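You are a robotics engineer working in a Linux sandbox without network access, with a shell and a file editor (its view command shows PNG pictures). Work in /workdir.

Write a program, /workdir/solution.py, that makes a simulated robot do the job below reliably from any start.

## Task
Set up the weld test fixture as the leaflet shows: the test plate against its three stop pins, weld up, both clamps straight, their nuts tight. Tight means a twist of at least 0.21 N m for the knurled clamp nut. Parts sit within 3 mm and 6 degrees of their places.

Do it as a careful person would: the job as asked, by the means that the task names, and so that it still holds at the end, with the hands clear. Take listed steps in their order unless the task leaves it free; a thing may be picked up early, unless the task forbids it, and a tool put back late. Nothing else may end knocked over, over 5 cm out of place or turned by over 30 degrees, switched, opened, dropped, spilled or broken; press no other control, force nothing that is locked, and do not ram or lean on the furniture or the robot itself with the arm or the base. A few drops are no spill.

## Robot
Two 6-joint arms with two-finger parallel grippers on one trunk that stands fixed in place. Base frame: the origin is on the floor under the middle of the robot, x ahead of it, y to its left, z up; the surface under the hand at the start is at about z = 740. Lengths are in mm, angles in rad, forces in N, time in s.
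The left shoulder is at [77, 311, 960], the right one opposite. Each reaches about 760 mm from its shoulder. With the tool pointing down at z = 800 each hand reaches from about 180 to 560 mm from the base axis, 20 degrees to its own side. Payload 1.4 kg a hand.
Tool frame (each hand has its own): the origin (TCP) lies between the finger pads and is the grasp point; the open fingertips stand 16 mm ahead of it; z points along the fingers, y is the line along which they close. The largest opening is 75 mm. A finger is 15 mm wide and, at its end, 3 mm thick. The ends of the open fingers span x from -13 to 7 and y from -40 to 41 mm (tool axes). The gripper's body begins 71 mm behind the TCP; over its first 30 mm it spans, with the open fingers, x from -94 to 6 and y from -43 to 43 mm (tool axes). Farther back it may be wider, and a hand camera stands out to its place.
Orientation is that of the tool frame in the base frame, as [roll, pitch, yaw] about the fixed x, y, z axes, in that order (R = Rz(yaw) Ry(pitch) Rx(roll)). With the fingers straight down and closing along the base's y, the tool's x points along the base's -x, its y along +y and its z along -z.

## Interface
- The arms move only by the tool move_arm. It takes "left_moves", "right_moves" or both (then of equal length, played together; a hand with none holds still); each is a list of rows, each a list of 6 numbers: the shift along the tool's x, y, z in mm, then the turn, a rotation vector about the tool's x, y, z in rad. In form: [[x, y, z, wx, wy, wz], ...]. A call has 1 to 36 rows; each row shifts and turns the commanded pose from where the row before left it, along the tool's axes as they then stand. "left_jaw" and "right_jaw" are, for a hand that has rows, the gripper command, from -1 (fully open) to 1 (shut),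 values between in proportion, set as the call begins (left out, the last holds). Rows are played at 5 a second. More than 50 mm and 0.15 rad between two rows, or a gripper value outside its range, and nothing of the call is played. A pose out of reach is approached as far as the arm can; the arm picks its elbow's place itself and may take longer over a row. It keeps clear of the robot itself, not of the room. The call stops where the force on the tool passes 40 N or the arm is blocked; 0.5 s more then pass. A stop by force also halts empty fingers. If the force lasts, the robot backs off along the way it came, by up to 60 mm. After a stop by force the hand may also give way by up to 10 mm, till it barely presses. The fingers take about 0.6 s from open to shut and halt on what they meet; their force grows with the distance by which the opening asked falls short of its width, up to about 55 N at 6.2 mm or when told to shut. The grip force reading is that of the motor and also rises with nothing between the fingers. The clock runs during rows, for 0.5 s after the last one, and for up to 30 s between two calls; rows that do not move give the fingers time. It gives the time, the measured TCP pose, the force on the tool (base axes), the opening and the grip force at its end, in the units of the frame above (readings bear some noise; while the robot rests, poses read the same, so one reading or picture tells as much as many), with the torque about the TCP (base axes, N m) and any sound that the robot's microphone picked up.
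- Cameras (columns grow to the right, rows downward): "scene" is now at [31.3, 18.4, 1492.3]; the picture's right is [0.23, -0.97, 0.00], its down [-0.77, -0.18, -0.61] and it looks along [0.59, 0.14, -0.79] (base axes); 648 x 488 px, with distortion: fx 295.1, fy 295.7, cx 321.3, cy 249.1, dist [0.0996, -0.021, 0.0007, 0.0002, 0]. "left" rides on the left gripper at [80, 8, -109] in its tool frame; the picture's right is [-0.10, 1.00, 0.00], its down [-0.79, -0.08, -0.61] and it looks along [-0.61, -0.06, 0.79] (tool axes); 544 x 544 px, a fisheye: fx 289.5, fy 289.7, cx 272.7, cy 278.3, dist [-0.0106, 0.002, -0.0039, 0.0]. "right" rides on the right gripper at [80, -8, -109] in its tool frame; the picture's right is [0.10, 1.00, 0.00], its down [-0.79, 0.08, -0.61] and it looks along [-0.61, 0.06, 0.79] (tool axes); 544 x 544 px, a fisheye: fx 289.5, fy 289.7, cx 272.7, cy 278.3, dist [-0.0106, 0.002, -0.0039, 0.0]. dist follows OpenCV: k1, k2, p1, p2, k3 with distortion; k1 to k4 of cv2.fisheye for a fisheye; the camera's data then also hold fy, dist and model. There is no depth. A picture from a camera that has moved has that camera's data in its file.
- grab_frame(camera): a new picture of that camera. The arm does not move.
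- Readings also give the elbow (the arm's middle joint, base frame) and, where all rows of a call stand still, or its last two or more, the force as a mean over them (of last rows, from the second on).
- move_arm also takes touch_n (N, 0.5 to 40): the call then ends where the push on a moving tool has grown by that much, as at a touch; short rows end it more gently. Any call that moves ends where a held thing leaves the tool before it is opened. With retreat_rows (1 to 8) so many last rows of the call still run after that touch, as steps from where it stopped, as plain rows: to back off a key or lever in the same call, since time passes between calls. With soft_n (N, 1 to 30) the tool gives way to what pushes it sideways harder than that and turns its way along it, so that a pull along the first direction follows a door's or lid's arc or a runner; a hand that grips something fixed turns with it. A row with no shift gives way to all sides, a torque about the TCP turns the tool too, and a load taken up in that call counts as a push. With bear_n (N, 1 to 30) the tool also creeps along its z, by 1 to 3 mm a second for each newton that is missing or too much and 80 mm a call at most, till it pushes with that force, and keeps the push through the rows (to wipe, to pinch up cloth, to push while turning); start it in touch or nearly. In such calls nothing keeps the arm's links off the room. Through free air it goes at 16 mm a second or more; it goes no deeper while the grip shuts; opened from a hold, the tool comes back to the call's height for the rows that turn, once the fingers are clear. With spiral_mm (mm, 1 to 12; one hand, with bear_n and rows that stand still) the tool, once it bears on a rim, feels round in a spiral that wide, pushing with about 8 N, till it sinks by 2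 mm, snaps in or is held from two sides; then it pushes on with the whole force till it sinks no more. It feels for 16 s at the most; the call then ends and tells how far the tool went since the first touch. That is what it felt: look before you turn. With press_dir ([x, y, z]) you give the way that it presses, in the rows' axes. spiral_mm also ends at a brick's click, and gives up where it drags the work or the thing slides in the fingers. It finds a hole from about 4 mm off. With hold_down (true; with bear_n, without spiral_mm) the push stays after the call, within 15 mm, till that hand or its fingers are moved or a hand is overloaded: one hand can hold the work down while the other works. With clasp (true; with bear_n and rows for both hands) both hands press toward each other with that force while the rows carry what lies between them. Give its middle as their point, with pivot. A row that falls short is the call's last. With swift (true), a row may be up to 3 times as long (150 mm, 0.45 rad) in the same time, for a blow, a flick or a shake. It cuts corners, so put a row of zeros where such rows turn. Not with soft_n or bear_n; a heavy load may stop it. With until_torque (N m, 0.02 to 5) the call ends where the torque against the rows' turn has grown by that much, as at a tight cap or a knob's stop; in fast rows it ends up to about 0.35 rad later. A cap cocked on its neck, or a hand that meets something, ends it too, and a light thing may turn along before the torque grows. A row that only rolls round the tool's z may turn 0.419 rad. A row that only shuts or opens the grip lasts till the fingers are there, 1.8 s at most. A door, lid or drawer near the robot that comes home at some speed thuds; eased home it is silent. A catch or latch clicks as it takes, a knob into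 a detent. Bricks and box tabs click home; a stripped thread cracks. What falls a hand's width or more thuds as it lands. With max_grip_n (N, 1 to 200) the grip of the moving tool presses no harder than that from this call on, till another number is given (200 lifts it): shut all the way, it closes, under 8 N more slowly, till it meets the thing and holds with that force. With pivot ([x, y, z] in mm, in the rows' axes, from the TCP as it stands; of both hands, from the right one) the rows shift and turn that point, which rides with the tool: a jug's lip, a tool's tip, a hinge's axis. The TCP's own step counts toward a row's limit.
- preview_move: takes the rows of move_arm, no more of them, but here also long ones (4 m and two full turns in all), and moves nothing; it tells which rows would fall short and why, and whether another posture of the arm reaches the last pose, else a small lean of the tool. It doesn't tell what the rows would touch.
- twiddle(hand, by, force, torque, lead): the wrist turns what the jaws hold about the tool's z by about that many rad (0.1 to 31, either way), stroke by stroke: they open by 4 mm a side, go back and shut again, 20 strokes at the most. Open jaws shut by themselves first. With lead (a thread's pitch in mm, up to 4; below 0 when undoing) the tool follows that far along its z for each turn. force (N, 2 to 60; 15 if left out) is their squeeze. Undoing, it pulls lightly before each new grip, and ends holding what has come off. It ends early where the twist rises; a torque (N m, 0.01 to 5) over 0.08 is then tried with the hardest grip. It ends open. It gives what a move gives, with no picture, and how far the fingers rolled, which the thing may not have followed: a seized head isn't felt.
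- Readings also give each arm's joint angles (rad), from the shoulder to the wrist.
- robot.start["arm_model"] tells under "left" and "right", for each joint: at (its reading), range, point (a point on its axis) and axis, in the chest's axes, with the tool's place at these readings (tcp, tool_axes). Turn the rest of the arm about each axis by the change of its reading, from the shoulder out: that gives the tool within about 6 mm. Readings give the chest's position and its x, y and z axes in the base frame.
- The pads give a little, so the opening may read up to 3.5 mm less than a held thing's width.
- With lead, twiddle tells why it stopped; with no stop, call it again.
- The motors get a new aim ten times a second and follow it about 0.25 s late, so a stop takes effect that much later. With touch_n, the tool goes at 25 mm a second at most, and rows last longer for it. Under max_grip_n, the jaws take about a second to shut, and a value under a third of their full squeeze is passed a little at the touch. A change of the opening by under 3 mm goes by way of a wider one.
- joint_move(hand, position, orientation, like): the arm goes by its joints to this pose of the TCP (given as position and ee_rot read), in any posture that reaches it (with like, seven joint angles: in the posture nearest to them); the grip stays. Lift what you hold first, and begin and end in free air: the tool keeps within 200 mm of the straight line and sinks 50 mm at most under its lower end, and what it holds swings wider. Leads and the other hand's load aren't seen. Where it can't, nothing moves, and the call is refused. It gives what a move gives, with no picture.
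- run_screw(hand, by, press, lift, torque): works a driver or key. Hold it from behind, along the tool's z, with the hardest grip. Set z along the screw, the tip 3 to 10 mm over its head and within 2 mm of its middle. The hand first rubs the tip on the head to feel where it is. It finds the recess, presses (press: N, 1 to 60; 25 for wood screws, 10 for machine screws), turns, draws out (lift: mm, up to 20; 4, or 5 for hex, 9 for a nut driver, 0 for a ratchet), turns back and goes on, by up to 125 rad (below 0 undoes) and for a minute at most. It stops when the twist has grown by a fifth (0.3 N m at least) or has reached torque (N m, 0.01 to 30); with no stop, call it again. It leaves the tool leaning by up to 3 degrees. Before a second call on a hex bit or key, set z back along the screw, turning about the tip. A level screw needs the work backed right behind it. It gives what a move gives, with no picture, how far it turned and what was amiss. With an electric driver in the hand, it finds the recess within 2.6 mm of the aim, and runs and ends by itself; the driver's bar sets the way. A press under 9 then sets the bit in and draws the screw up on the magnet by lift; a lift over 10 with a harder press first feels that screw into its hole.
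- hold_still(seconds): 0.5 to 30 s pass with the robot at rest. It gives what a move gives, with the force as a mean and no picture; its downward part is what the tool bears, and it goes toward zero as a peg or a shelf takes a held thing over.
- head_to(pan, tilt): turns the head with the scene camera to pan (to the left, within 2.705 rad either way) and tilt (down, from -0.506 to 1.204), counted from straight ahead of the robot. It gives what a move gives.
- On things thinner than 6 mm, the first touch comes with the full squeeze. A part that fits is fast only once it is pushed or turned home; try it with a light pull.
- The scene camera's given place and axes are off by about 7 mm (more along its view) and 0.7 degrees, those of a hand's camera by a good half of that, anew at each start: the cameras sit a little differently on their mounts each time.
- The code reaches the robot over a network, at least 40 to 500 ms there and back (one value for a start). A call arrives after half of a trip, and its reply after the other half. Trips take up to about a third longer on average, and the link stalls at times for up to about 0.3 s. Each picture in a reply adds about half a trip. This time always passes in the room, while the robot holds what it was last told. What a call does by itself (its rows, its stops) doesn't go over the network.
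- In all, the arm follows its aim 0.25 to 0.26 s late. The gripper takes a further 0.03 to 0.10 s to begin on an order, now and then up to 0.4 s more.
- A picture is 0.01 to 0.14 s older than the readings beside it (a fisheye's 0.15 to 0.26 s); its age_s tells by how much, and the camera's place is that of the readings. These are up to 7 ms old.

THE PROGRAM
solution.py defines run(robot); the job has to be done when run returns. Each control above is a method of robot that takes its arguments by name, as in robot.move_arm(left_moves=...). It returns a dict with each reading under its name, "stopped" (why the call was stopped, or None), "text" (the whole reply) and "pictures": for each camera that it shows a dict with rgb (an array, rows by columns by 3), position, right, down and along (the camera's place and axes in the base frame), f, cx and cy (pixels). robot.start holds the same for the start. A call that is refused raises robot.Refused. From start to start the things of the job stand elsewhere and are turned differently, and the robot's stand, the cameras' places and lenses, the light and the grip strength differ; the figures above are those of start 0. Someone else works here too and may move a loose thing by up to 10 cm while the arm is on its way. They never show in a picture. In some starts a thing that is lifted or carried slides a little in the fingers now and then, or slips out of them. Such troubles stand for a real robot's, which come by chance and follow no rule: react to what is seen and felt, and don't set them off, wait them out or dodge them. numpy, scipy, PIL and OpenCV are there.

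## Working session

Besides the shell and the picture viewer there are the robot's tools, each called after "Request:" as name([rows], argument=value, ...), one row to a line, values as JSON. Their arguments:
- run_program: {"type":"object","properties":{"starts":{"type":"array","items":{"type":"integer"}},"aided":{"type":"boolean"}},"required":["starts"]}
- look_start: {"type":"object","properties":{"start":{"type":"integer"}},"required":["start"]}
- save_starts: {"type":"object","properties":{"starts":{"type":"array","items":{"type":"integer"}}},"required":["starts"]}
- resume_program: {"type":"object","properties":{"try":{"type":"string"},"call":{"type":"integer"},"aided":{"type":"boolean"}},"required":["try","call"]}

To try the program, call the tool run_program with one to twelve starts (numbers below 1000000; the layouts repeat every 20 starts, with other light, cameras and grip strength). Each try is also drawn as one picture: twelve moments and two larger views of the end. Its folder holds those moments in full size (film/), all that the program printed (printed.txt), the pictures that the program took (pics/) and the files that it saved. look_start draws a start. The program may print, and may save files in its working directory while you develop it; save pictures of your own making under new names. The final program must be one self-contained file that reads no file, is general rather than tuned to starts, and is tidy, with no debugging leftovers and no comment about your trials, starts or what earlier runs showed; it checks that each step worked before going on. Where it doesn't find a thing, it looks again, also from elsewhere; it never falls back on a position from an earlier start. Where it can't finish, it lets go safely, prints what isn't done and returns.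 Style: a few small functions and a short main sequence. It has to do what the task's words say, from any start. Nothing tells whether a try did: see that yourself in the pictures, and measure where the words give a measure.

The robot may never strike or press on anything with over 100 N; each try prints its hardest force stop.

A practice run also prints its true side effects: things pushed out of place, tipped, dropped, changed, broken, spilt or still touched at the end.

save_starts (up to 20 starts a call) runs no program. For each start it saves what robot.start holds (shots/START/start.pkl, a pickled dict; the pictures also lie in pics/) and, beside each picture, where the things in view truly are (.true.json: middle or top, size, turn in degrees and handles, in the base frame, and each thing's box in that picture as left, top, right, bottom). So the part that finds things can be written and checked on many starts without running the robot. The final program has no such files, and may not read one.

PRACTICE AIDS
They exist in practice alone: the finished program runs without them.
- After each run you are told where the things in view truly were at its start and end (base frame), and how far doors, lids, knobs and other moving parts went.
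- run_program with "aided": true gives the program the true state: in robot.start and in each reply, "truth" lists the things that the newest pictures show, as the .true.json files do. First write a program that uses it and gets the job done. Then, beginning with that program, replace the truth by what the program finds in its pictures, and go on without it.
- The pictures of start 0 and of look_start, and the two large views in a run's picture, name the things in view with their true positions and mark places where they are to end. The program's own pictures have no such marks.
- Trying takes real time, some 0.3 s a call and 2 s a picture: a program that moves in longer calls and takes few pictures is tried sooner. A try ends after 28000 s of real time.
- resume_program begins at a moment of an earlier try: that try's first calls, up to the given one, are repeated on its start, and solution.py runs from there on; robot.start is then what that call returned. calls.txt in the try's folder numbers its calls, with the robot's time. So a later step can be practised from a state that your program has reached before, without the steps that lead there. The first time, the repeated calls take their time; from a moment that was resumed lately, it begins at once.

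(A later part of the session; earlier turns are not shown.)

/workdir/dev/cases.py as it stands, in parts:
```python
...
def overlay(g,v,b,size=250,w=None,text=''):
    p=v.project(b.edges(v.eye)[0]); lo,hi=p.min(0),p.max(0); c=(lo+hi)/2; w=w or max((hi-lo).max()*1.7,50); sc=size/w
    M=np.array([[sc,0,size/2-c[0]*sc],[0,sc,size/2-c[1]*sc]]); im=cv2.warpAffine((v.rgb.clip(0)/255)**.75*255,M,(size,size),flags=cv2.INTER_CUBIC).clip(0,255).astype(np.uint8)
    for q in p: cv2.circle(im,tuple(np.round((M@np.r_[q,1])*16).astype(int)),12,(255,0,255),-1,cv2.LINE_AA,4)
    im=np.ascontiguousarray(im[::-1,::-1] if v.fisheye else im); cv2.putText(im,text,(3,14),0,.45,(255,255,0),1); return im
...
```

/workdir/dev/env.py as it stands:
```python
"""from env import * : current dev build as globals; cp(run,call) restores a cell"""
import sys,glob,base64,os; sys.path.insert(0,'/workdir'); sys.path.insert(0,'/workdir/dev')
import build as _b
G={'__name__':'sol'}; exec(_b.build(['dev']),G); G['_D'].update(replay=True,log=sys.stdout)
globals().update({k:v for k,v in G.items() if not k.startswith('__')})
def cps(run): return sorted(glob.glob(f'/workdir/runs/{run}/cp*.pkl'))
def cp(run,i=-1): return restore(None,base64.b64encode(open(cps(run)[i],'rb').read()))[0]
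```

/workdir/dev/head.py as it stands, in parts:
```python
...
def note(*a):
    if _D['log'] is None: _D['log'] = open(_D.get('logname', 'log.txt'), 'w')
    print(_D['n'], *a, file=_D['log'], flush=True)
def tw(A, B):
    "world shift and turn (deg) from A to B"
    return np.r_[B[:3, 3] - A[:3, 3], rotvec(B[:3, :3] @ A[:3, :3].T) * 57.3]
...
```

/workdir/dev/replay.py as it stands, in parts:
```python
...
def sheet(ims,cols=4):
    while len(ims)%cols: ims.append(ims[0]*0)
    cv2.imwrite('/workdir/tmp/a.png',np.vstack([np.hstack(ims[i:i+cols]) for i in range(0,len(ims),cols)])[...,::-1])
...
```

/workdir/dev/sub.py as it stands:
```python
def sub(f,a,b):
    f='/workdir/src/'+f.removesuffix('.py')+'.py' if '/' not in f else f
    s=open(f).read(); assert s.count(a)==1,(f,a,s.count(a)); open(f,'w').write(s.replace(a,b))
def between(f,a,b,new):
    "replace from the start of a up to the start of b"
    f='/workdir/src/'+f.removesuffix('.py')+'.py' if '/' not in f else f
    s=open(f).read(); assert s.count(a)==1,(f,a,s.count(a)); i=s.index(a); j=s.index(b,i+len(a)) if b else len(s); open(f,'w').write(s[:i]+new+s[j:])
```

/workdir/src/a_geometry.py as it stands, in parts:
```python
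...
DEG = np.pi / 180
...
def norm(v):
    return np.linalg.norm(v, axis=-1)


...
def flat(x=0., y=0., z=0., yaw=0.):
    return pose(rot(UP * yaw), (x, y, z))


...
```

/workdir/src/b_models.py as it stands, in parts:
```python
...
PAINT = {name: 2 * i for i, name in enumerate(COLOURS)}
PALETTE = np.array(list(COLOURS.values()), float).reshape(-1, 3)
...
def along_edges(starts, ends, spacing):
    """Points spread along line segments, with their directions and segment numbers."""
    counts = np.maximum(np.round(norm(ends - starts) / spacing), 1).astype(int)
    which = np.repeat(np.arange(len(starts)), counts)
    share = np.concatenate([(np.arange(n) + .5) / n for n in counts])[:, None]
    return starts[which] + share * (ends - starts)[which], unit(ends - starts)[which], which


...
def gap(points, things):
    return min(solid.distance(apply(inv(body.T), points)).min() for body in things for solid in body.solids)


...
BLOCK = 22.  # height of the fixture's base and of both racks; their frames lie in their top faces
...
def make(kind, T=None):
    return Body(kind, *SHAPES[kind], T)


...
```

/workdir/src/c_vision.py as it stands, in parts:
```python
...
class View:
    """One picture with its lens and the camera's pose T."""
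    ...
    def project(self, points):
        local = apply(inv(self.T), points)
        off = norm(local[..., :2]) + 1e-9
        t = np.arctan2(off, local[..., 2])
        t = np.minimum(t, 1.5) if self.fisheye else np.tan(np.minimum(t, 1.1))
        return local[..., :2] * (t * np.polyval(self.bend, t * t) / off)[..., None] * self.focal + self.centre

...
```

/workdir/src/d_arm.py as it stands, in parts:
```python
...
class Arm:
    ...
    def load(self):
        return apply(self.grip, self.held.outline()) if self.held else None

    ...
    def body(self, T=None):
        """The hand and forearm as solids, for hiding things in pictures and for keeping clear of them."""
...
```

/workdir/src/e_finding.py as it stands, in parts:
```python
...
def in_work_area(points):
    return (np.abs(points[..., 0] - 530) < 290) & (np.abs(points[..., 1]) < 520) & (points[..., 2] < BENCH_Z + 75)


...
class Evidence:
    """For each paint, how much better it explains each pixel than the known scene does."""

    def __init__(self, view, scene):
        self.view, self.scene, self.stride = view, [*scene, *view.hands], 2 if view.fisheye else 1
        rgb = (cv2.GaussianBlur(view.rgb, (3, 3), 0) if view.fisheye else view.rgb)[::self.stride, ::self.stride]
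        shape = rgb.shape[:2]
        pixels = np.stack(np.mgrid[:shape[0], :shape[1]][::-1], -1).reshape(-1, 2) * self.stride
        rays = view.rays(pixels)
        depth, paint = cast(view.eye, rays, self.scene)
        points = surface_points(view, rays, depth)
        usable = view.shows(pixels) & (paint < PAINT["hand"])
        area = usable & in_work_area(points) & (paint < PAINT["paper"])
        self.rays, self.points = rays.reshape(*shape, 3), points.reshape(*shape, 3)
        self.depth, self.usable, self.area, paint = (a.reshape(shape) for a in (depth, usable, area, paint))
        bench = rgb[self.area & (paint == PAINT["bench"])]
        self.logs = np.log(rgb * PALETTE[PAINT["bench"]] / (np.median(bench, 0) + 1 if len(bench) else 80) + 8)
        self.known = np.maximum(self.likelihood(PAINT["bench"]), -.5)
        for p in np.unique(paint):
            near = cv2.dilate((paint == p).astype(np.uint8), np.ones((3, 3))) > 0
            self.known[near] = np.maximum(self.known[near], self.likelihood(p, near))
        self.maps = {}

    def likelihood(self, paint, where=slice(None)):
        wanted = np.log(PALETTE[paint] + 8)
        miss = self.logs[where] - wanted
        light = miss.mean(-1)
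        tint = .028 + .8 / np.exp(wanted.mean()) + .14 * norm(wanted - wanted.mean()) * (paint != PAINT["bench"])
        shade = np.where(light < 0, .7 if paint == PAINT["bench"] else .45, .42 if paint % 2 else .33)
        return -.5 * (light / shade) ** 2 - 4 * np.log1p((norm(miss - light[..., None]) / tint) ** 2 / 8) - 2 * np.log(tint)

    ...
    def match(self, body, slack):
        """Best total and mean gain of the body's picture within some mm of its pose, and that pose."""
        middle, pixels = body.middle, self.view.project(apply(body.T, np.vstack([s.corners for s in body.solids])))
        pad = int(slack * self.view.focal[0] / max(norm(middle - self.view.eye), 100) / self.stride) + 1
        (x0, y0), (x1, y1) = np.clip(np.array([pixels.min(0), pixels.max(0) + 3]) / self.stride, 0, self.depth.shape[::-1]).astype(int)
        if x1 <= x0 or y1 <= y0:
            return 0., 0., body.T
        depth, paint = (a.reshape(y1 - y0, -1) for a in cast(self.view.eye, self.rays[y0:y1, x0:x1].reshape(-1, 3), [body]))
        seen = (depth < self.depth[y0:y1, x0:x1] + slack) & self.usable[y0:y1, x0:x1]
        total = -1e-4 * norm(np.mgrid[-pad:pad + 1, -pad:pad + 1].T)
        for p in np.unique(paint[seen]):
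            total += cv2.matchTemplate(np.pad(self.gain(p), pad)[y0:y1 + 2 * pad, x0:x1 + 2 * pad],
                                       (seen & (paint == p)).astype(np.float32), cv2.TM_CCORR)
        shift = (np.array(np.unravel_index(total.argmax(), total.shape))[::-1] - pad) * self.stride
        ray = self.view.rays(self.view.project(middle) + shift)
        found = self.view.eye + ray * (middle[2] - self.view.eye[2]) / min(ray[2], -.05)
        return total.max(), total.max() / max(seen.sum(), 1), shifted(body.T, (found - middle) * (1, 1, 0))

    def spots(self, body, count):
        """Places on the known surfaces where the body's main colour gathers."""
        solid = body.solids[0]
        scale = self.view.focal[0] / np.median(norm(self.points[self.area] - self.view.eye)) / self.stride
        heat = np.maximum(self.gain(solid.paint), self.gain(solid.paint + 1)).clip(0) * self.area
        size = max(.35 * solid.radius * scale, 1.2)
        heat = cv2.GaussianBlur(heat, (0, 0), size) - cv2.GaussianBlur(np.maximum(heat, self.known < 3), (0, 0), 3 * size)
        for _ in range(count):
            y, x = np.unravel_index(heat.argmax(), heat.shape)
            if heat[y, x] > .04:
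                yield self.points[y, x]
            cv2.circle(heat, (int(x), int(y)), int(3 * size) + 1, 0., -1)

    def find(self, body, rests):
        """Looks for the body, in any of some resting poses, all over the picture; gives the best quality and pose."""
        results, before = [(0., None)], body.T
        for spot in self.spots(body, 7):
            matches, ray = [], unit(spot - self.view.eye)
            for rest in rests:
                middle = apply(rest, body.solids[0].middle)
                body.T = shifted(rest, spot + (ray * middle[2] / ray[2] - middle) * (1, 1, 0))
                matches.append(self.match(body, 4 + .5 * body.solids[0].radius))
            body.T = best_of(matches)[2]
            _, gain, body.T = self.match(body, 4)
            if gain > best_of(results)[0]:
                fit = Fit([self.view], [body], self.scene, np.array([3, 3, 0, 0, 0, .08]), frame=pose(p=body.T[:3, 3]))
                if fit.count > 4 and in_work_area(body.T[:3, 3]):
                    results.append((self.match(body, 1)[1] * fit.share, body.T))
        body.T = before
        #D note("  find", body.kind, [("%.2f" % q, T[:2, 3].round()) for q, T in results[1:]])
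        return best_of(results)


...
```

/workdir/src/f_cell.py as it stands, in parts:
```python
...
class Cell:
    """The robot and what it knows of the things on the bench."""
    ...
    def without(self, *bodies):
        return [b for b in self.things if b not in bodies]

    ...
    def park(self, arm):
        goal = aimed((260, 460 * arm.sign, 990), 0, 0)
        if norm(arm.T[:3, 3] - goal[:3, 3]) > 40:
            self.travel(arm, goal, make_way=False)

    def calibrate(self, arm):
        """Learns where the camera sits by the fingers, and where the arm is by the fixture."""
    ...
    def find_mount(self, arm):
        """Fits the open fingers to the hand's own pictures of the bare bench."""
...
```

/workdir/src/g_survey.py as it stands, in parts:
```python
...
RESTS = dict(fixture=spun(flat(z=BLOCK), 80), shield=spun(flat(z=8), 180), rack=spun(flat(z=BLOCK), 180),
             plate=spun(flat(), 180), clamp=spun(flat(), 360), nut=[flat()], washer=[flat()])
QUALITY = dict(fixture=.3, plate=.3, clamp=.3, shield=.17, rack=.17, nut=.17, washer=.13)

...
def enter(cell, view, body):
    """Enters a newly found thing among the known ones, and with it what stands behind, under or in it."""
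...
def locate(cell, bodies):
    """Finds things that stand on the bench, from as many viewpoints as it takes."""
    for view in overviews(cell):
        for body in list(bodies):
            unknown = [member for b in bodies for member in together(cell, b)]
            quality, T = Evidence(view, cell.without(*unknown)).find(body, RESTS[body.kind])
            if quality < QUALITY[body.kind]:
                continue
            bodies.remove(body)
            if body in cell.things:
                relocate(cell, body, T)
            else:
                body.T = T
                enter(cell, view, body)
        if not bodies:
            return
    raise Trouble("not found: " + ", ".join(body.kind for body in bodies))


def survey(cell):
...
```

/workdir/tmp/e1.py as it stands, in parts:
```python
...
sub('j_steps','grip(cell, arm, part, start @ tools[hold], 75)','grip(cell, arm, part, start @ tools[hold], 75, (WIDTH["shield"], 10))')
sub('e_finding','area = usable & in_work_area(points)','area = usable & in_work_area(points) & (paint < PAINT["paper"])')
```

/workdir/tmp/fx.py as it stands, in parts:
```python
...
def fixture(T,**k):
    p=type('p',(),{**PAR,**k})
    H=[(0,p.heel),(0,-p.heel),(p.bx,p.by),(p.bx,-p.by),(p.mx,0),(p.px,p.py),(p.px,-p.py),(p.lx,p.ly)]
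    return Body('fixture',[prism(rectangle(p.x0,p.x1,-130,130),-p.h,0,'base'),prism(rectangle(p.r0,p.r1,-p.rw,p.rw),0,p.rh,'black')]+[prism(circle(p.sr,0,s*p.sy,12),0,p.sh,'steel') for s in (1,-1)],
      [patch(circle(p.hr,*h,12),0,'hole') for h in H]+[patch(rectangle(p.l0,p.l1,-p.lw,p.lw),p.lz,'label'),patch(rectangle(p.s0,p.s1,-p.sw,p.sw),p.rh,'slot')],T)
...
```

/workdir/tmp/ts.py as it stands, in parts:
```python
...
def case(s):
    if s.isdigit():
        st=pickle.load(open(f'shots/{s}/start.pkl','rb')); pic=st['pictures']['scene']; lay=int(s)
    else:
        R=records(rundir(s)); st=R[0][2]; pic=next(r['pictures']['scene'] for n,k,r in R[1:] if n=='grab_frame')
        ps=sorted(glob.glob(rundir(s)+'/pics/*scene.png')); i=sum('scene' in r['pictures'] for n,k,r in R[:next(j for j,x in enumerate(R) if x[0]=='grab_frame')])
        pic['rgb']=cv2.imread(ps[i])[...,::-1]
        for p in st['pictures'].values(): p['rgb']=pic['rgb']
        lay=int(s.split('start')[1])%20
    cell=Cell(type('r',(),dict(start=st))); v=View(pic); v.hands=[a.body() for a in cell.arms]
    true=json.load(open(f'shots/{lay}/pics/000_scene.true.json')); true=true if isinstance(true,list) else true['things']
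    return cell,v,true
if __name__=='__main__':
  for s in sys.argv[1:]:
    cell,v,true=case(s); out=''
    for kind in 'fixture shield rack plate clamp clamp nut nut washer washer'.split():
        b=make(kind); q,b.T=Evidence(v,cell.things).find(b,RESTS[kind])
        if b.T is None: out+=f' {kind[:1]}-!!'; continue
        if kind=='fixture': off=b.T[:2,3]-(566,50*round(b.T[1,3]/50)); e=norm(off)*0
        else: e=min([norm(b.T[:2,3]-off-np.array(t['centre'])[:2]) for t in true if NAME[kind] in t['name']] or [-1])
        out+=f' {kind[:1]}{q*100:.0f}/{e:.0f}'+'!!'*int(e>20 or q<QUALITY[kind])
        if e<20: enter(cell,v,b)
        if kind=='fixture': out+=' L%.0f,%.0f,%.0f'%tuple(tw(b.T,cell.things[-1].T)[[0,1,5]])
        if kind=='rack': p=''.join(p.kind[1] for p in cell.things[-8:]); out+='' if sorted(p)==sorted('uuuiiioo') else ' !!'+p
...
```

View /workdir/tmp/a.png

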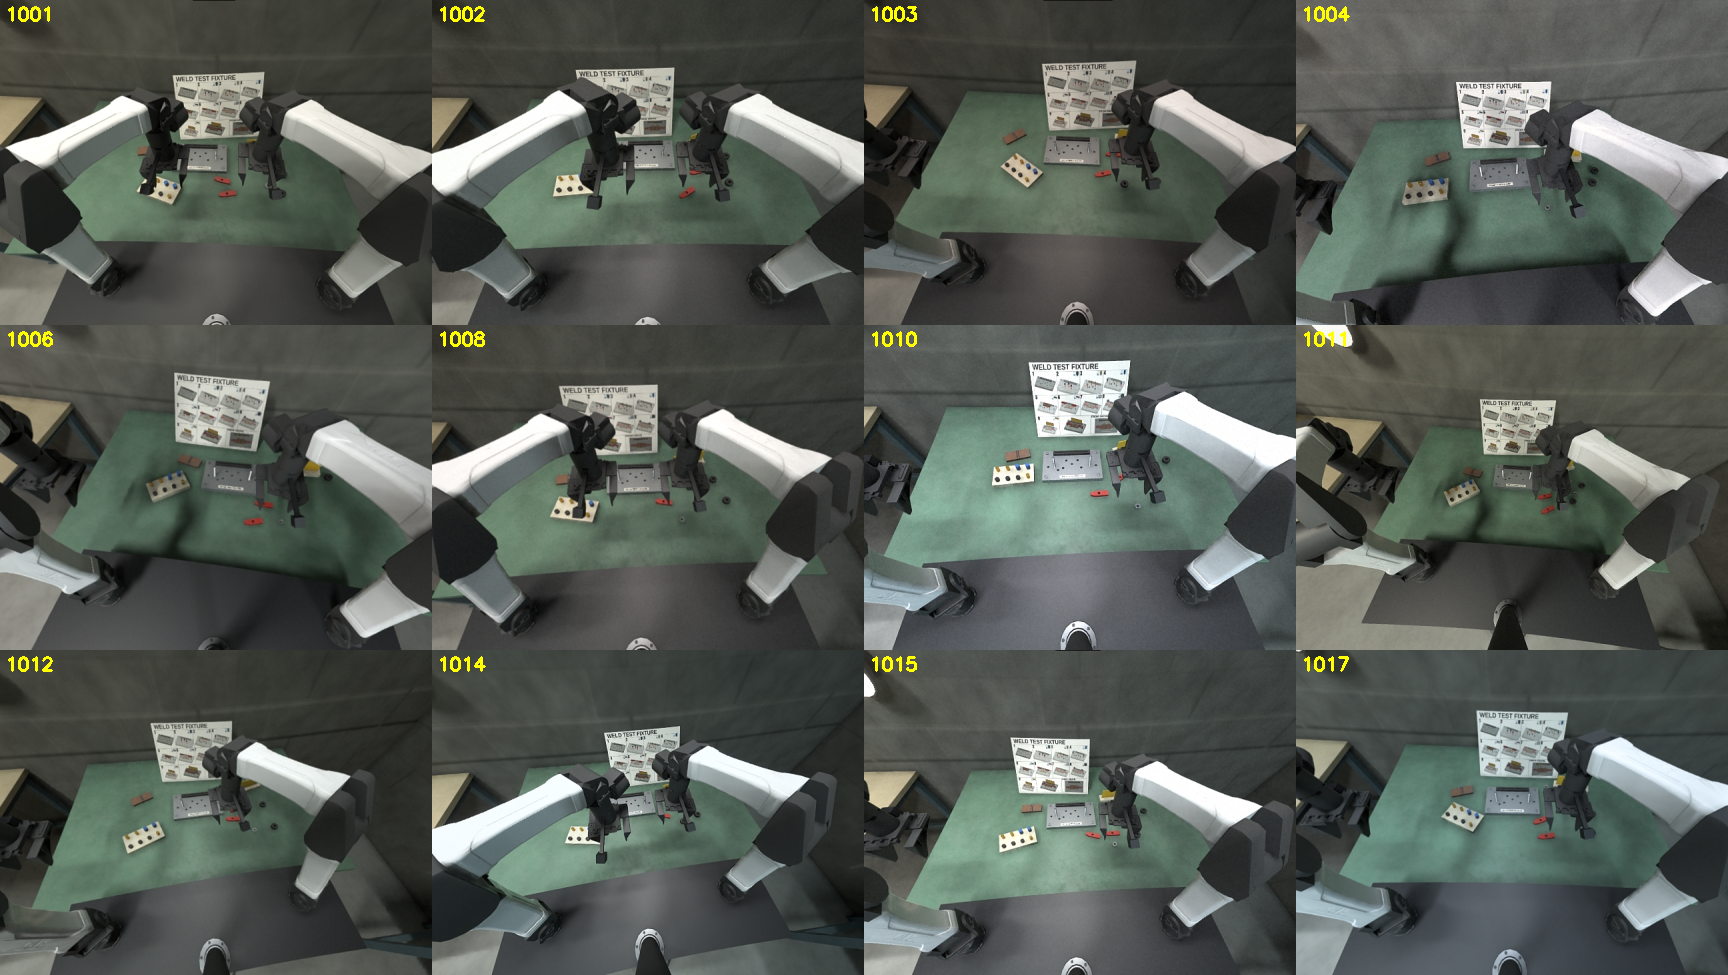

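```bash
cd /workdir && cat > tmp/t3.py <<'E'
import sys; sys.path.insert(0,'tmp')
from ts import *
for s in sys.argv[1:]:
    cell,v,true=case(s)
    b=make('fixture'); q,b.T=Evidence(v,cell.things).find(b,RESTS['fixture']); enter(cell,v,b)
    e=Evidence(v,cell.things); sh=make('shield'); print([p.round() for p in e.spots(sh,7)])
    sh.T=flat(642,-268,748,-84*DEG); print(e.match(sh,20)[:2]); px=v.project(sh.middle).astype(int); print(v.rgb[px[1],px[0]],np.exp(e.logs[px[1],px[0]])-8, e.known[px[1],px[0]], [e.likelihood(PAINT['yellow']+i)[px[1],px[0]] for i in (0,1)])
E
python3 tmp/t3.py 012_start34
```

```text
[]
(np.float64(-0.0), np.float64(-0.0))
[167. 139.  41.] [157.2 124.7  37.8] -0.5 [np.float64(3.551778374651693), np.float64(3.135660780796802)]
```

```bash
cd /workdir && python3 - <<'E'
s=open('tmp/ts.py').read()
s=s.replace("        lay=int(s.split('start')[1])%20\n","        lay=int(s.split('start')[1])%20; st=dict(next(r for n,k,r in R if n=='head_to'),pictures=st['pictures']); st0=R[0][2]\n")
s=s.replace("v=View(pic); v.hands","v=View(pic)\n    if not s.isdigit():\n        for a,a0 in zip(cell.arms,Cell(type('r',(),dict(start=st0))).arms): a.mount=a0.mount\n    v.hands")
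s=s.replace("true=json.load(open(f'shots/{lay}/pics/000_scene.true.json')); true=true if isinstance(true,list) else true['things']","true=[t for l in (lay%20,1000+lay%20,1020+lay%20) for c in ('scene','left','right') for t in json.load(open(f'shots/{l}/pics/000_{c}.true.json'))['things']]")
open('tmp/ts.py','w').write(s)
E
python3 tmp/t3.py 012_start34; python3 - <<'E'
import json
for l in range(20):
    T={(t['name'],tuple(t['centre'][:2]),t.get('yaw')) for s in (l,1000+l,1020+l) for c in ('scene','left','right') for t in json.load(open(f'/workdir/shots/{s}/pics/000_{c}.true.json'))['things']}
    print(l,' '.join('%s(%d,%d%s)'%(n.split()[-1][:2],*c,',%d'%y if n[-2:] in('te','ld') else '') for n,c,y in sorted(T) if n.split()[-1] not in('button','pin','post')))
E
```

```text
[]
(np.float64(282.110776742897), np.float64(0.5780958539813462))
[167. 139.  41.] [162.9 130.8  40. ] -0.5 [np.float64(3.573615694293259), np.float64(3.0820936197980924)]
0 nu(443,-269) nu(597,-296) sh(699,-240,-106) cl(493,-179) cl(623,-184) wa(429,-148) wa(527,-283) pl(721,295,-53)
1 nu(397,-267) nu(492,-289) sh(644,-200,-87) cl(388,-34) cl(456,-11) wa(436,-214) wa(587,-95) pl(619,363,-80)
2 nu(425,-350) nu(562,-368) sh(659,-274,-64) cl(382,-170) cl(486,-231) wa(491,-309) wa(572,-204) pl(604,208,-86)
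3 nu(406,-187) nu(425,-327) sh(651,-244,-98) cl(455,-95) cl(565,-150) wa(488,-285) wa(580,-243) pl(656,351,-50)
4 nu(495,-396) nu(557,-427) sh(657,-307,-103) cl(511,-231) cl(574,-210) wa(397,-184) wa(572,-339) pl(694,289,-69)
5 nu(373,-146) nu(513,-299) sh(690,-197,-87) cl(418,-2) cl(527,-111) wa(440,-145) wa(584,-126) pl(665,368,-78)
6 nu(524,-238) nu(628,-424) sh(651,-303,-90) cl(370,-103) cl(455,-145) wa(386,-213) wa(471,-258) pl(652,212,-103)
7 nu(455,-354) nu(557,-405) sh(635,-279,-101) cl(449,-209) cl(535,-195) wa(465,-288) wa(565,-339) pl(640,220,-113)
8 nu(440,-386) nu(554,-356) sh(656,-250,-79) cl(448,-117) cl(552,-217) wa(362,-183) wa(583,-303) pl(592,307,-86)
9 nu(479,-321) nu(555,-353) sh(737,-300,-84) cl(441,-153) cl(490,-216) wa(621,-282) wa(621,-205) pl(649,284,-74)
10 nu(389,-330) nu(586,-424) sh(660,-280,-75) cl(429,-109) cl(504,-208) wa(365,-258) wa(584,-311) pl(651,249,-77)
11 nu(439,-309) nu(545,-371) sh(656,-260,-68) cl(381,-175) cl(461,-163) wa(494,-332) wa(577,-310) pl(597,265,-104)
12 nu(384,-372) nu(526,-357) sh(653,-295,-76) cl(461,-175) cl(524,-207) wa(383,-271) wa(620,-172) pl(667,303,-65)
13 nu(461,-328) nu(532,-300) sh(713,-232,-63) cl(528,-113) cl(610,-182) wa(526,-182) wa(586,-265) pl(680,283,-49)
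14 nu(420,-269) nu(449,-359) sh(642,-272,-84) cl(477,-175) cl(554,-235) wa(519,-343) wa(575,-354) pl(645,221,-63)
15 nu(432,-331) nu(580,-406) sh(689,-261,-86) cl(445,-108) cl(450,-211) wa(389,-210) wa(540,-263) pl(640,220,-88)
16 nu(466,-401) nu(580,-355) sh(666,-302,-71) cl(432,-203) cl(547,-230) wa(463,-307) wa(566,-304) pl(678,255,-90)
17 nu(408,-350) nu(506,-373) sh(669,-298,-101) cl(387,-153) cl(468,-134) wa(566,-342) wa(678,-176) pl(635,260,-74)
18 nu(438,-410) nu(687,-245) ra(419,248) sh(620,-247,-93) cl(449,-194) cl(540,-220) wa(503,-335) wa(549,-317) pl(583,313,-60)
19 nu(412,-264) nu(487,-278) sh(700,-267,-85) cl(542,-166) cl(601,-183) wa(479,-197) wa(599,-289) pl(699,274,-79)
```

```bash
cd /workdir && cat > tmp/e2.py <<'E'
import sys; sys.path.insert(0,'/workdir/dev')
from sub import *
between('g_survey','def enter(cell, view, body):','    if body.kind == "shield":','''def find_leaflet(view, fixture):
    """The leaflet leans behind the fixture, where its white margin stands out most from all around it."""
    board, light = make("leaflet"), cv2.GaussianBlur(np.log(view.rgb.min(-1) + 20), (3, 3), 0)
    corners, middle = board.solids[0].corners[[0, 3, 7, 4]], board.solids[0].middle
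    rim = along_edges(corners, np.roll(corners, -1, 0), 20)[0] - middle
    poses = fixture.T @ np.array([flat(x, y, -BLOCK, yaw * DEG)
                                  for x, y, yaw in itertools.product(range(100, 270, 6), range(-180, 181, 6), range(-9, 10, 3))])
    inside, outside = (cv2.remap(light, view.project(np.einsum("nij,pj->npi", poses[:, :3, :3], middle + rim * size)
                                                     + poses[:, None, :3, 3]).astype(np.float32), None, cv2.INTER_LINEAR)
                       for size in (.96, 1.04))
    board.T = poses[np.tanh(2 * (inside - outside)).sum(1).argmax()]
    #D note("  leaflet", tw(fixture.T, board.T))
    return board


def enter(cell, view, body):
    """Enters a newly found thing among the known ones, and with it what stands behind, under or in it."""
    cell.things.append(body)
    if body.kind == "fixture":
        cell.things.append(find_leaflet(view, body))
''')
between('g_survey','def survey(cell):','def find_moved','''def survey(cell):
    locate(cell, [cell.fixture])
    for arm in cell.arms:
        cell.find_mount(arm)
        cell.calibrate(arm)
        cell.park(arm)
    cell.calibrated = True
    locate(cell, [make(kind) for kind in ("shield", "rack", "plate", "clamp", "clamp", "nut", "nut", "washer", "washer")])


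''')
E
python3 tmp/e2.py; cat > tmp/t4.py <<'E'
import sys; sys.path.insert(0,'tmp')
from ts import *
from replay import sheet
ims=[]
for s in sys.argv[1:]:
    cell,v,true=case(s)
    b=make('fixture'); q,b.T=Evidence(v,cell.things).find(b,RESTS['fixture']); L=find_leaflet(v,b)
    ims.append(overlay(G,v,L,300,220,s[-7:]+' %.0f %.0f %.0f'%tuple(tw(b.T,L.T)[[0,1,5]])))
sheet(ims,6)
E
rm -f tmp/a.png; python3 tmp/t4.py 012_start{32,34,28,25,43,38} 011_start{12,8,22} 010_start{5,3,6}
```

```text
(no output)
```

View /workdir/tmp/a.png

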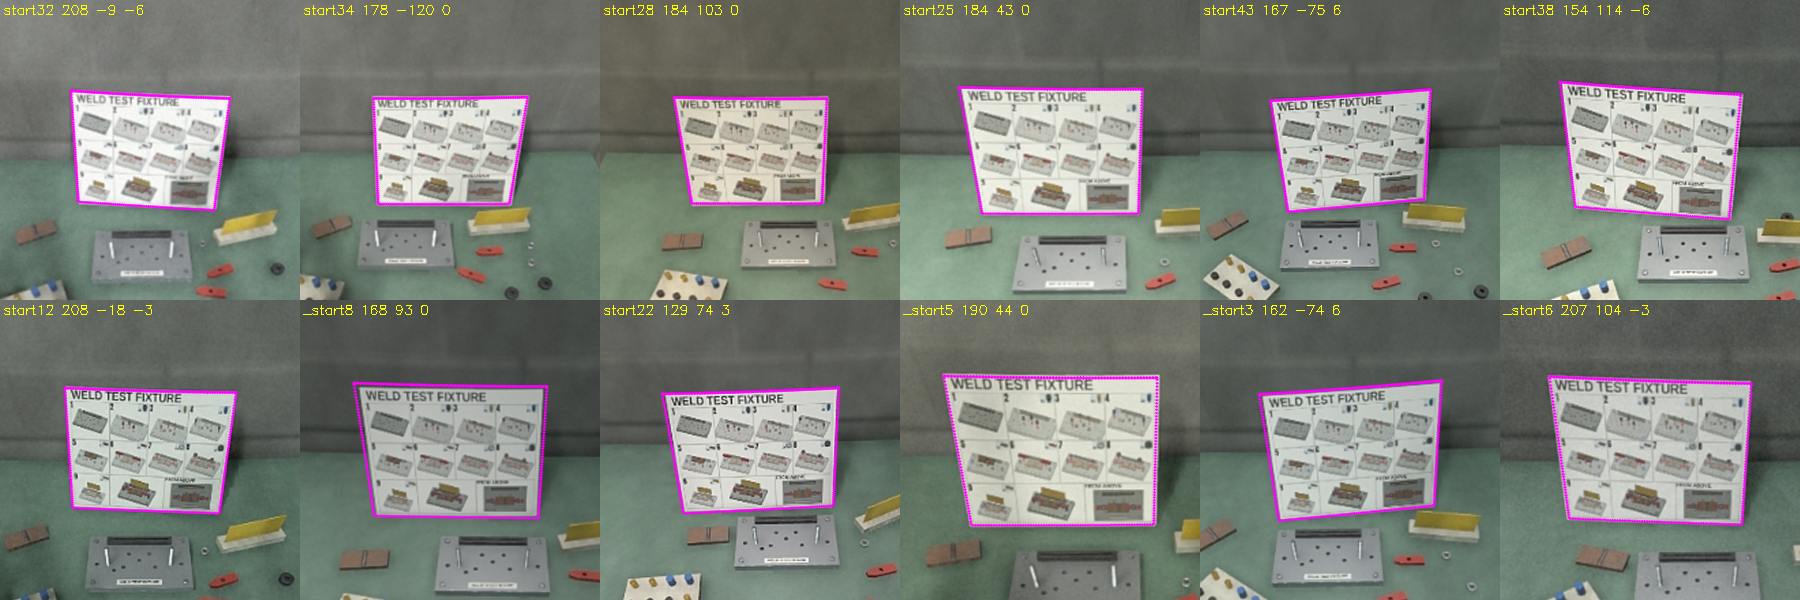

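```bash
cd /workdir && cat > tmp/e3.py <<'E'
import sys; sys.path.insert(0,'/workdir/dev')
from sub import *
between('e_finding','        bench = rgb[self.area','        for p in np.unique(paint):','''        bare = self.area & (paint == PAINT["bench"])
        self.logs = np.log(rgb * PALETTE[PAINT["bench"]] / (np.median(rgb[bare], 0) + 1 if bare.any() else 80) + 8)
        self.known = np.maximum(self.likelihood(PAINT["bench"]), -.5)
        weight = (paint == PAINT["bench"]) * (self.known > 0) + 1e-6
        nearby = cv2.blur(self.logs * weight[..., None], (45, 45)) / cv2.blur(weight, (45, 45))[..., None]
        self.known = np.maximum(self.known, self.likelihood(PAINT["bench"], wanted=nearby) - .3)  # the bench has a sheen
''')
between('e_finding','    def likelihood','        light = miss.mean(-1)','''    def likelihood(self, paint, where=slice(None), wanted=None):
        usual = np.log(PALETTE[paint] + 8)
        miss = self.logs[where] - (usual if wanted is None else wanted)
''')
sub('e_finding','.8 / np.exp(wanted.mean()) + .14 * norm(wanted - wanted.mean())','.8 / np.exp(usual.mean()) + .14 * norm(usual - usual.mean())')
sub('e_finding','np.maximum(heat, self.known < 3)','np.maximum(heat, .6 * (self.known < 3))')
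E
python3 tmp/e3.py; python3 - <<'E'
s=open('/workdir/tmp/ts.py').read()
s=s.replace("'fixture shield rack plate clamp clamp nut nut washer washer'","'fixture shield rack plate clamp clamp nut nut washer washer nut washer'")
s=s.replace("out+=f' {kind[:1]}-!!'","out+=f' {kind[:1]}-'").replace("int(e>20 or q<QUALITY[kind])","int((e>20)!=(q<QUALITY[kind]))").replace("        if kind=='fixture': out+=' L","        if 0: out+=' L")
open('/workdir/tmp/ts.py','w').write(s)
E
export OMP_NUM_THREADS=1 OPENBLAS_NUM_THREADS=1; R=($(ls runs | grep -E "^01[012]")); (python3 tmp/ts.py ${R[@]:0:16} > tmp/o1 2>&1 & python3 tmp/ts.py ${R[@]:16} > tmp/o2 2>&1; wait); cat tmp/o1 tmp/o2
```

```text
010_start1  f16/0!! s33/4 r16/-1!! p65/2 c50/6 c44/7 n33/8 n43/8 w41/339!! w41/339!! n- w41/339!!
010_start15  f18/0!! s38/1 r29/-1 p67/4 c61/3 c51/5 n44/4 n40/5 w41/3 w28/3 n- w-
010_start19  f22/0!! s37/52!! r34/-1 p72/49!! c63/51!! c63/51!! n37/27!! n37/27!! w41/132!! w41/132!! n37/27!! w41/132!!
010_start3  f15/0!! s38/7 r26/-1 p73/12 c61/5 c57/7 n37/8 n31/10 w29/8 w21/7 n- w2/497
010_start4  f24/0!! s42/7 r23/-1 p69/3 c60/2 c54/3 n38/7 n37/7 w41/3 w22/5 n- w-
010_start5  f18/0!! s41/6 r28/-1 p75/4 c64/1 c59/2 n47/4 n37/5 w32/3 w26/2 n- w2/246
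010_start6  f20/0!! s41/6 r33/-1 p76/4 c60/1 c59/1 n39/2 n28/4 w39/3 w39/3 n- w-
010_start7  f17/0!! s41/3 r30/-1 p86/4 c66/3 c65/4 n34/6 n25/5 w28/5 w22/6 n- w3/214
011_start10  f21/0!! s34/2 r22/-1 p72/3 c57/4 c55/4 n42/4 n32/6 w48/4 w23/5 n- w-
011_start11  f23/0!! s36/6 r35/-1 p73/4 c61/3 c58/3 n40/5 n33/6 w26/5 w17/5 n- w-
011_start12  f26/0!! s39/3 r37/-1 p77/3 c66/3 c61/3 n39/2 n34/2 w29/2 w19/1 n- w-
011_start14  f19/0!! s37/7 r12/-1!! p79/4 c61/4 c60/4 n49/5 n44/6 w34/5 w33/6 n- w26/574!!
011_start16  f22/0!! s37/2 r40/-1 p56/7 c60/4 c50/5 n27/6 n16/6!! w23/4 w6/5!! n- w-
011_start17  f16/0!! s40/2 r33/-1 p68/2 c62/4 c61/4 n40/3 n35/3 w38/390!! w38/390!! n- w38/390!!
011_start18  f19/0!! s40/2 r32/1 p79/1 c62/1 c57/2 n38/1 n- w30/1 w30/2 n- w-
011_start21  f18/0!! s36/5 r26/-1 p78/2 c57/2 c53/3 n35/1 n34/1 w41/368!! w41/368!! n- w41/368!!
011_start22  f16/0!! s42/9 r29/-1 p61/7 c68/4 c62/5 n49/8 n39/7 w33/7 w24/4 n- w-
011_start23  f18/0!! s40/6 r26/-1 p75/2 c63/1 c62/2 n44/1 n43/2 w36/2 w25/3 n- w-
011_start29  f20/0!! s42/43!! r19/-1 p79/53!! c63/52!! c63/52!! n42/51!! n42/51!! w34/136!! w34/136!! n42/51!! w34/136!!
011_start8  f11/0!! s30/11 r29/-1 p69/8 c60/7 c59/10 n32/15 n26/16 w34/8 w29/14 n- w2/382
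012_start24  f22/0!! s39/4 r28/-1 p67/6 c62/5 c55/4 n39/5 n40/5 w43/4 w27/5 n- w-
012_start25  f18/0!! s38/4 r13/-1!! p71/4 c57/3 c50/2 n32/2 n36/2 w36/2 w16/343!! n- w16/343!!
012_start28  f24/0!! s41/7 r30/-1 p66/4 c59/2 c57/1 n42/3 n31/2 w37/3 w29/2 n- w32/383!!
012_start30  f23/0!! s37/8 r22/-1 p80/4 c64/1 c60/1 n46/4 n32/5 w42/3 w28/3 n- w-
012_start31  f22/0!! s35/2 r34/-1 p77/1 c62/3 c62/4 n41/3 n34/2 w35/2 w33/2 n- w-
012_start32  f23/0!! s36/7 r40/-1 p76/4 c64/4 c56/4 n34/5 n23/6 w34/3 w17/3 n- w-
012_start34  f25/0!! s42/7 r27/-1 p85/1 c59/1 c56/1 n28/4 n24/4 w15/3 w15/5 n- w-
012_start35  f20/0!! s39/3 r37/-1 p69/2 c65/3 c63/4 n33/3 n24/3 w37/2 w24/3 n- w-
012_start36  f25/0!! s32/3 r37/-1 p75/1 c63/2 c55/3 n41/4 n31/5 w38/3 w20/4 n- w-
012_start37  f20/0!! s40/5 r37/-1 p64/5 c63/2 c57/3 n29/5 n24/5 w19/4 w11/3!! n- w26/418!!
012_start38  f17/0!! s35/3 r28/1 p81/1 c57/2 c55/1 n39/0 n28/1 w32/1 w31/1 n- w-
012_start43  f21/0!! s40/6 r32/-1 p74/6 c63/2 c55/4 n42/4 n31/5 w18/3 w13/5 n- w5/497
```

```bash
cd /workdir && python3 - <<'E'
import sys; sys.path.insert(0,'/workdir/dev')
from sub import *
between('e_finding','        weight = (paint','        for p in np.unique(paint):','')
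between('e_finding','    def likelihood','        light = miss.mean(-1)','''    def likelihood(self, paint, where=slice(None)):
        usual = np.log(PALETTE[paint] + 8)
        miss = self.logs[where] - usual
''')
s=open('/workdir/tmp/ts.py').read()
s=s.replace("        out+=f' {kind[:1]}{q","        if kind=='shield' and e>30: off=b.T[:2,3]-next(t['centre'][:2] for t in true if 'shield' in t['name']); e=0\n        if (e>20)!=(q<QUALITY[kind]): cv2.imwrite(f'tmp/fp/{s}{kind}{e:.0f}.png',overlay(G,v,b,200,70,f'{s[4:]} {kind} {q:.2f} {e:.0f}')[...,::-1])\n        out+=f' {kind[:1]}{q")
open('/workdir/tmp/ts.py','w').write(s)
E
cat > tmp/rs.sh <<'E'
mkdir -p tmp/fp; rm -f tmp/fp/* tmp/a.png
export OMP_NUM_THREADS=1 OPENBLAS_NUM_THREADS=1; R=($(ls runs | grep -E "^(${1:-01[012]})")); n=$((${#R[@]}/2)); (python3 tmp/ts.py ${R[@]:0:$n} > tmp/o1 2>&1 & python3 tmp/ts.py ${R[@]:$n} > tmp/o2 2>&1; wait); cat tmp/o1 tmp/o2 | grep -E '!!|rror'
python3 - <<'P'
import sys,glob,cv2,re,numpy as np; sys.path.insert(0,'dev')
from replay import sheet
L=[[int((re.match(r'.(\d+)',t) or [0,0])[1]) for t in l.split()[1:] if t[0]!='!'] for f in('tmp/o1','tmp/o2') for l in open(f)]
print('min',np.min(L,0),'med',np.median(L,0),'max',np.max(L,0))
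ims=[cv2.imread(f)[...,::-1] for f in sorted(glob.glob('tmp/fp/*'))]
if ims: sheet(ims,8)
P
E
bash tmp/rs.sh
```

```text
010_start1  f58/0 s34/4 r36/-1 p65/2 c50/6 c44/7 n48/8 n36/8 w42/339!! w42/339!! n- w42/339!!
011_start14  f64/0 s39/7 r35/-1 p79/4 c61/4 c60/4 n59/5 n53/6 w37/5 w36/6 n- w26/574!!
011_start16  f60/0 s37/2 r42/-1 p56/7 c60/4 c49/5 n28/6 n17/6!! w23/4 w6/5!! n- w-
011_start17  f57/0 s40/2 r39/-1 p68/2 c62/4 c61/4 n41/3 n36/3 w38/390!! w38/390!! n- w38/390!!
011_start21  f59/0 s36/5 r33/-1 p78/2 c57/2 c53/3 n38/1 n35/1 w41/368!! w41/368!! n- w41/368!!
012_start25  f60/0 s38/4 r39/-1 p71/4 c57/3 c50/2 n43/2 n32/2 w39/2 w15/2 n- w14/343!!
012_start28  f64/0 s41/7 r36/-1 p66/4 c59/2 c57/1 n43/3 n32/2 w41/3 w30/2 n- w32/383!!
012_start37  f60/0 s40/5 r41/-1 p64/5 c63/2 c57/3 n33/5 n27/5 w19/4 w11/3!! n- w26/418!!
min [38 30 26 56 50 44 28  0 15  6  0  0] med [63.5 39.  38.  73.5 62.  57.  44.  34.  37.5 24.   0.   0. ] max [69 42 45 86 68 65 59 53 52 42  0 42]
```

View /workdir/tmp/a.png

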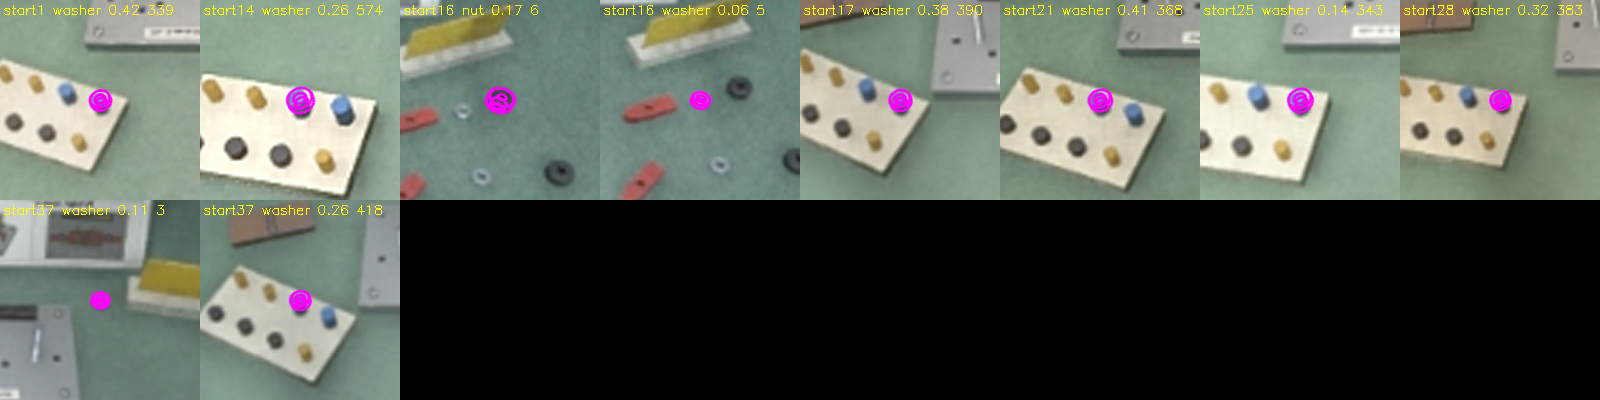

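```bash
cd /workdir && cat > tmp/e4.py <<'E'
import sys; sys.path.insert(0,'/workdir/dev')
from sub import *
sub('e_finding','''    def __init__(self, view, scene):''','''    def __init__(self, view, scene, grounds=("bench", "base", "hole", "label", "black", "wood", "bore", "rust", "weld", "red")):''')
sub('e_finding','in_work_area(points) & (paint < PAINT["paper"])','in_work_area(points) & np.isin(paint - paint % 2, [PAINT[name] for name in grounds])')
sub('e_finding','''"""Places on the known surfaces where''','''"""Places on the grounds where''')
sub('g_survey','Evidence(view, cell.without(*unknown)).find','Evidence(view, cell.without(*unknown), grounds=["bench"]).find')
sub('g_survey','nut=.17, washer=.13','nut=.15, washer=.1')
E
python3 tmp/e4.py; bash tmp/rs.sh
```

```text
010_start1  f58/0 s34/4 r36/-1 p65/2 c50/6 c44/7 n48/8 n36/8 w42/339!! w42/339!! n- w42/339!!
010_start3  f56/0 s38/7 r26/-1 p73/12 c61/5 c57/7 n42/8 n33/10 w29/8 w21/7 n- w12/465!!
011_start14  f64/0 s39/7 r35/-1 p79/4 c61/4 c60/4 n59/5 n53/6 w37/5 w36/6 n- w26/574!!
011_start16  f60/0 s37/2 r42/-1 p56/7 c60/4 c49/5 n28/6 n17/6 w23/4 w6/5!! n- w-
011_start17  f57/0 s40/2 r39/-1 p68/2 c62/4 c61/4 n41/3 n36/3 w38/390!! w38/390!! n- w38/390!!
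011_start21  f59/0 s36/5 r33/-1 p78/2 c57/2 c53/3 n38/1 n35/1 w43/339!! w43/339!! n- w43/339!!
011_start8  f38/0 s30/11 r33/-1 p69/8 c60/7 c59/10 n37/15 n30/16 w39/8 w29/14 n- w12/419!!
012_start25  f60/0 s38/4 r39/-1 p71/4 c57/3 c50/2 n43/2 n32/2 w39/2 w15/2 n- w14/343!!
012_start38  f64/0 s35/3 r38/1 p81/1 c57/2 c55/1 n43/0 n28/1 w33/1 w33/1 n- w29/525!!
min [38 30 26 56 50 44 28  0 15  6  0  0] med [63.5 39.  38.  73.5 62.  57.  44.  34.  37.5 24.   0.   0. ] max [69 42 45 86 68 65 59 53 52 43  0 43]
```

```bash
cd /workdir && cat > tmp/e5.py <<'E'
import sys; sys.path.insert(0,'/workdir/dev')
from sub import *
sub('e_finding','total.max() / max(seen.sum(), 1)','total.max() / max(seen.sum(), .6 * np.isfinite(depth).sum(), 1)')
sub('e_finding','if fit.count > 4 and in_work_area(body.T[:3, 3]):','if fit.count > 4 and in_work_area(body.T[:3, 3]) and gap(body.middle, self.scene) > 1:')
E
python3 tmp/e5.py; bash tmp/rs.sh '010_start[13]$|011_start(14|16|17|21|8|18)|012_start(25|38)'; cat tmp/o1 tmp/o2
```

```text
010_start1  f58/0 s34/4 r36/-1 p65/2 c50/6 c44/7 n48/8 n36/8 w37/7 w6/5!! n- w-
011_start16  f60/0 s37/2 r42/-1 p56/7 c60/4 c49/5 n28/6 n17/6 w23/4 w6/5!! n- w-
011_start17  f57/0 s40/2 r39/-1 p68/2 c62/4 c61/4 n41/3 n36/3 w17/3 w14/390!! n- w14/390!!
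min [38 30 26 56 50 44 28  0 17  6  0  0] med [59.5 37.5 37.  72.  60.  56.  42.5 32.5 32.5 18.   0.   0.5] max [65 40 42 81 62 61 59 53 39 36  0 14]
010_start1  f58/0 s34/4 r36/-1 p65/2 c50/6 c44/7 n48/8 n36/8 w37/7 w6/5!! n- w-
010_start3  f56/0 s38/7 r26/-1 p73/12 c61/5 c57/7 n42/8 n33/10 w29/8 w21/7 n- w5/465
011_start14  f64/0 s39/7 r35/-1 p79/4 c61/4 c60/4 n59/5 n53/6 w37/5 w36/6 n- w-
011_start16  f60/0 s37/2 r42/-1 p56/7 c60/4 c49/5 n28/6 n17/6 w23/4 w6/5!! n- w-
011_start17  f57/0 s40/2 r39/-1 p68/2 c62/4 c61/4 n41/3 n36/3 w17/3 w14/390!! n- w14/390!!
011_start18  f65/0 s40/2 r40/1 p79/1 c62/1 c57/2 n43/1 n- w32/2 w31/1 n- w-
011_start21  f59/0 s36/5 r33/-1 p78/2 c57/2 c53/3 n38/1 n35/1 w32/2 w15/2 n- w-
011_start8  f38/0 s30/11 r33/-1 p69/8 c60/7 c59/10 n37/15 n30/16 w39/8 w29/14 n- w1/382
012_start25  f60/0 s38/4 r39/-1 p71/4 c57/3 c50/2 n43/2 n32/2 w39/2 w15/2 n- w5/392
012_start38  f64/0 s35/3 r38/1 p81/1 c57/2 c55/1 n43/0 n23/1 w33/1 w33/1 n- w5/525
```

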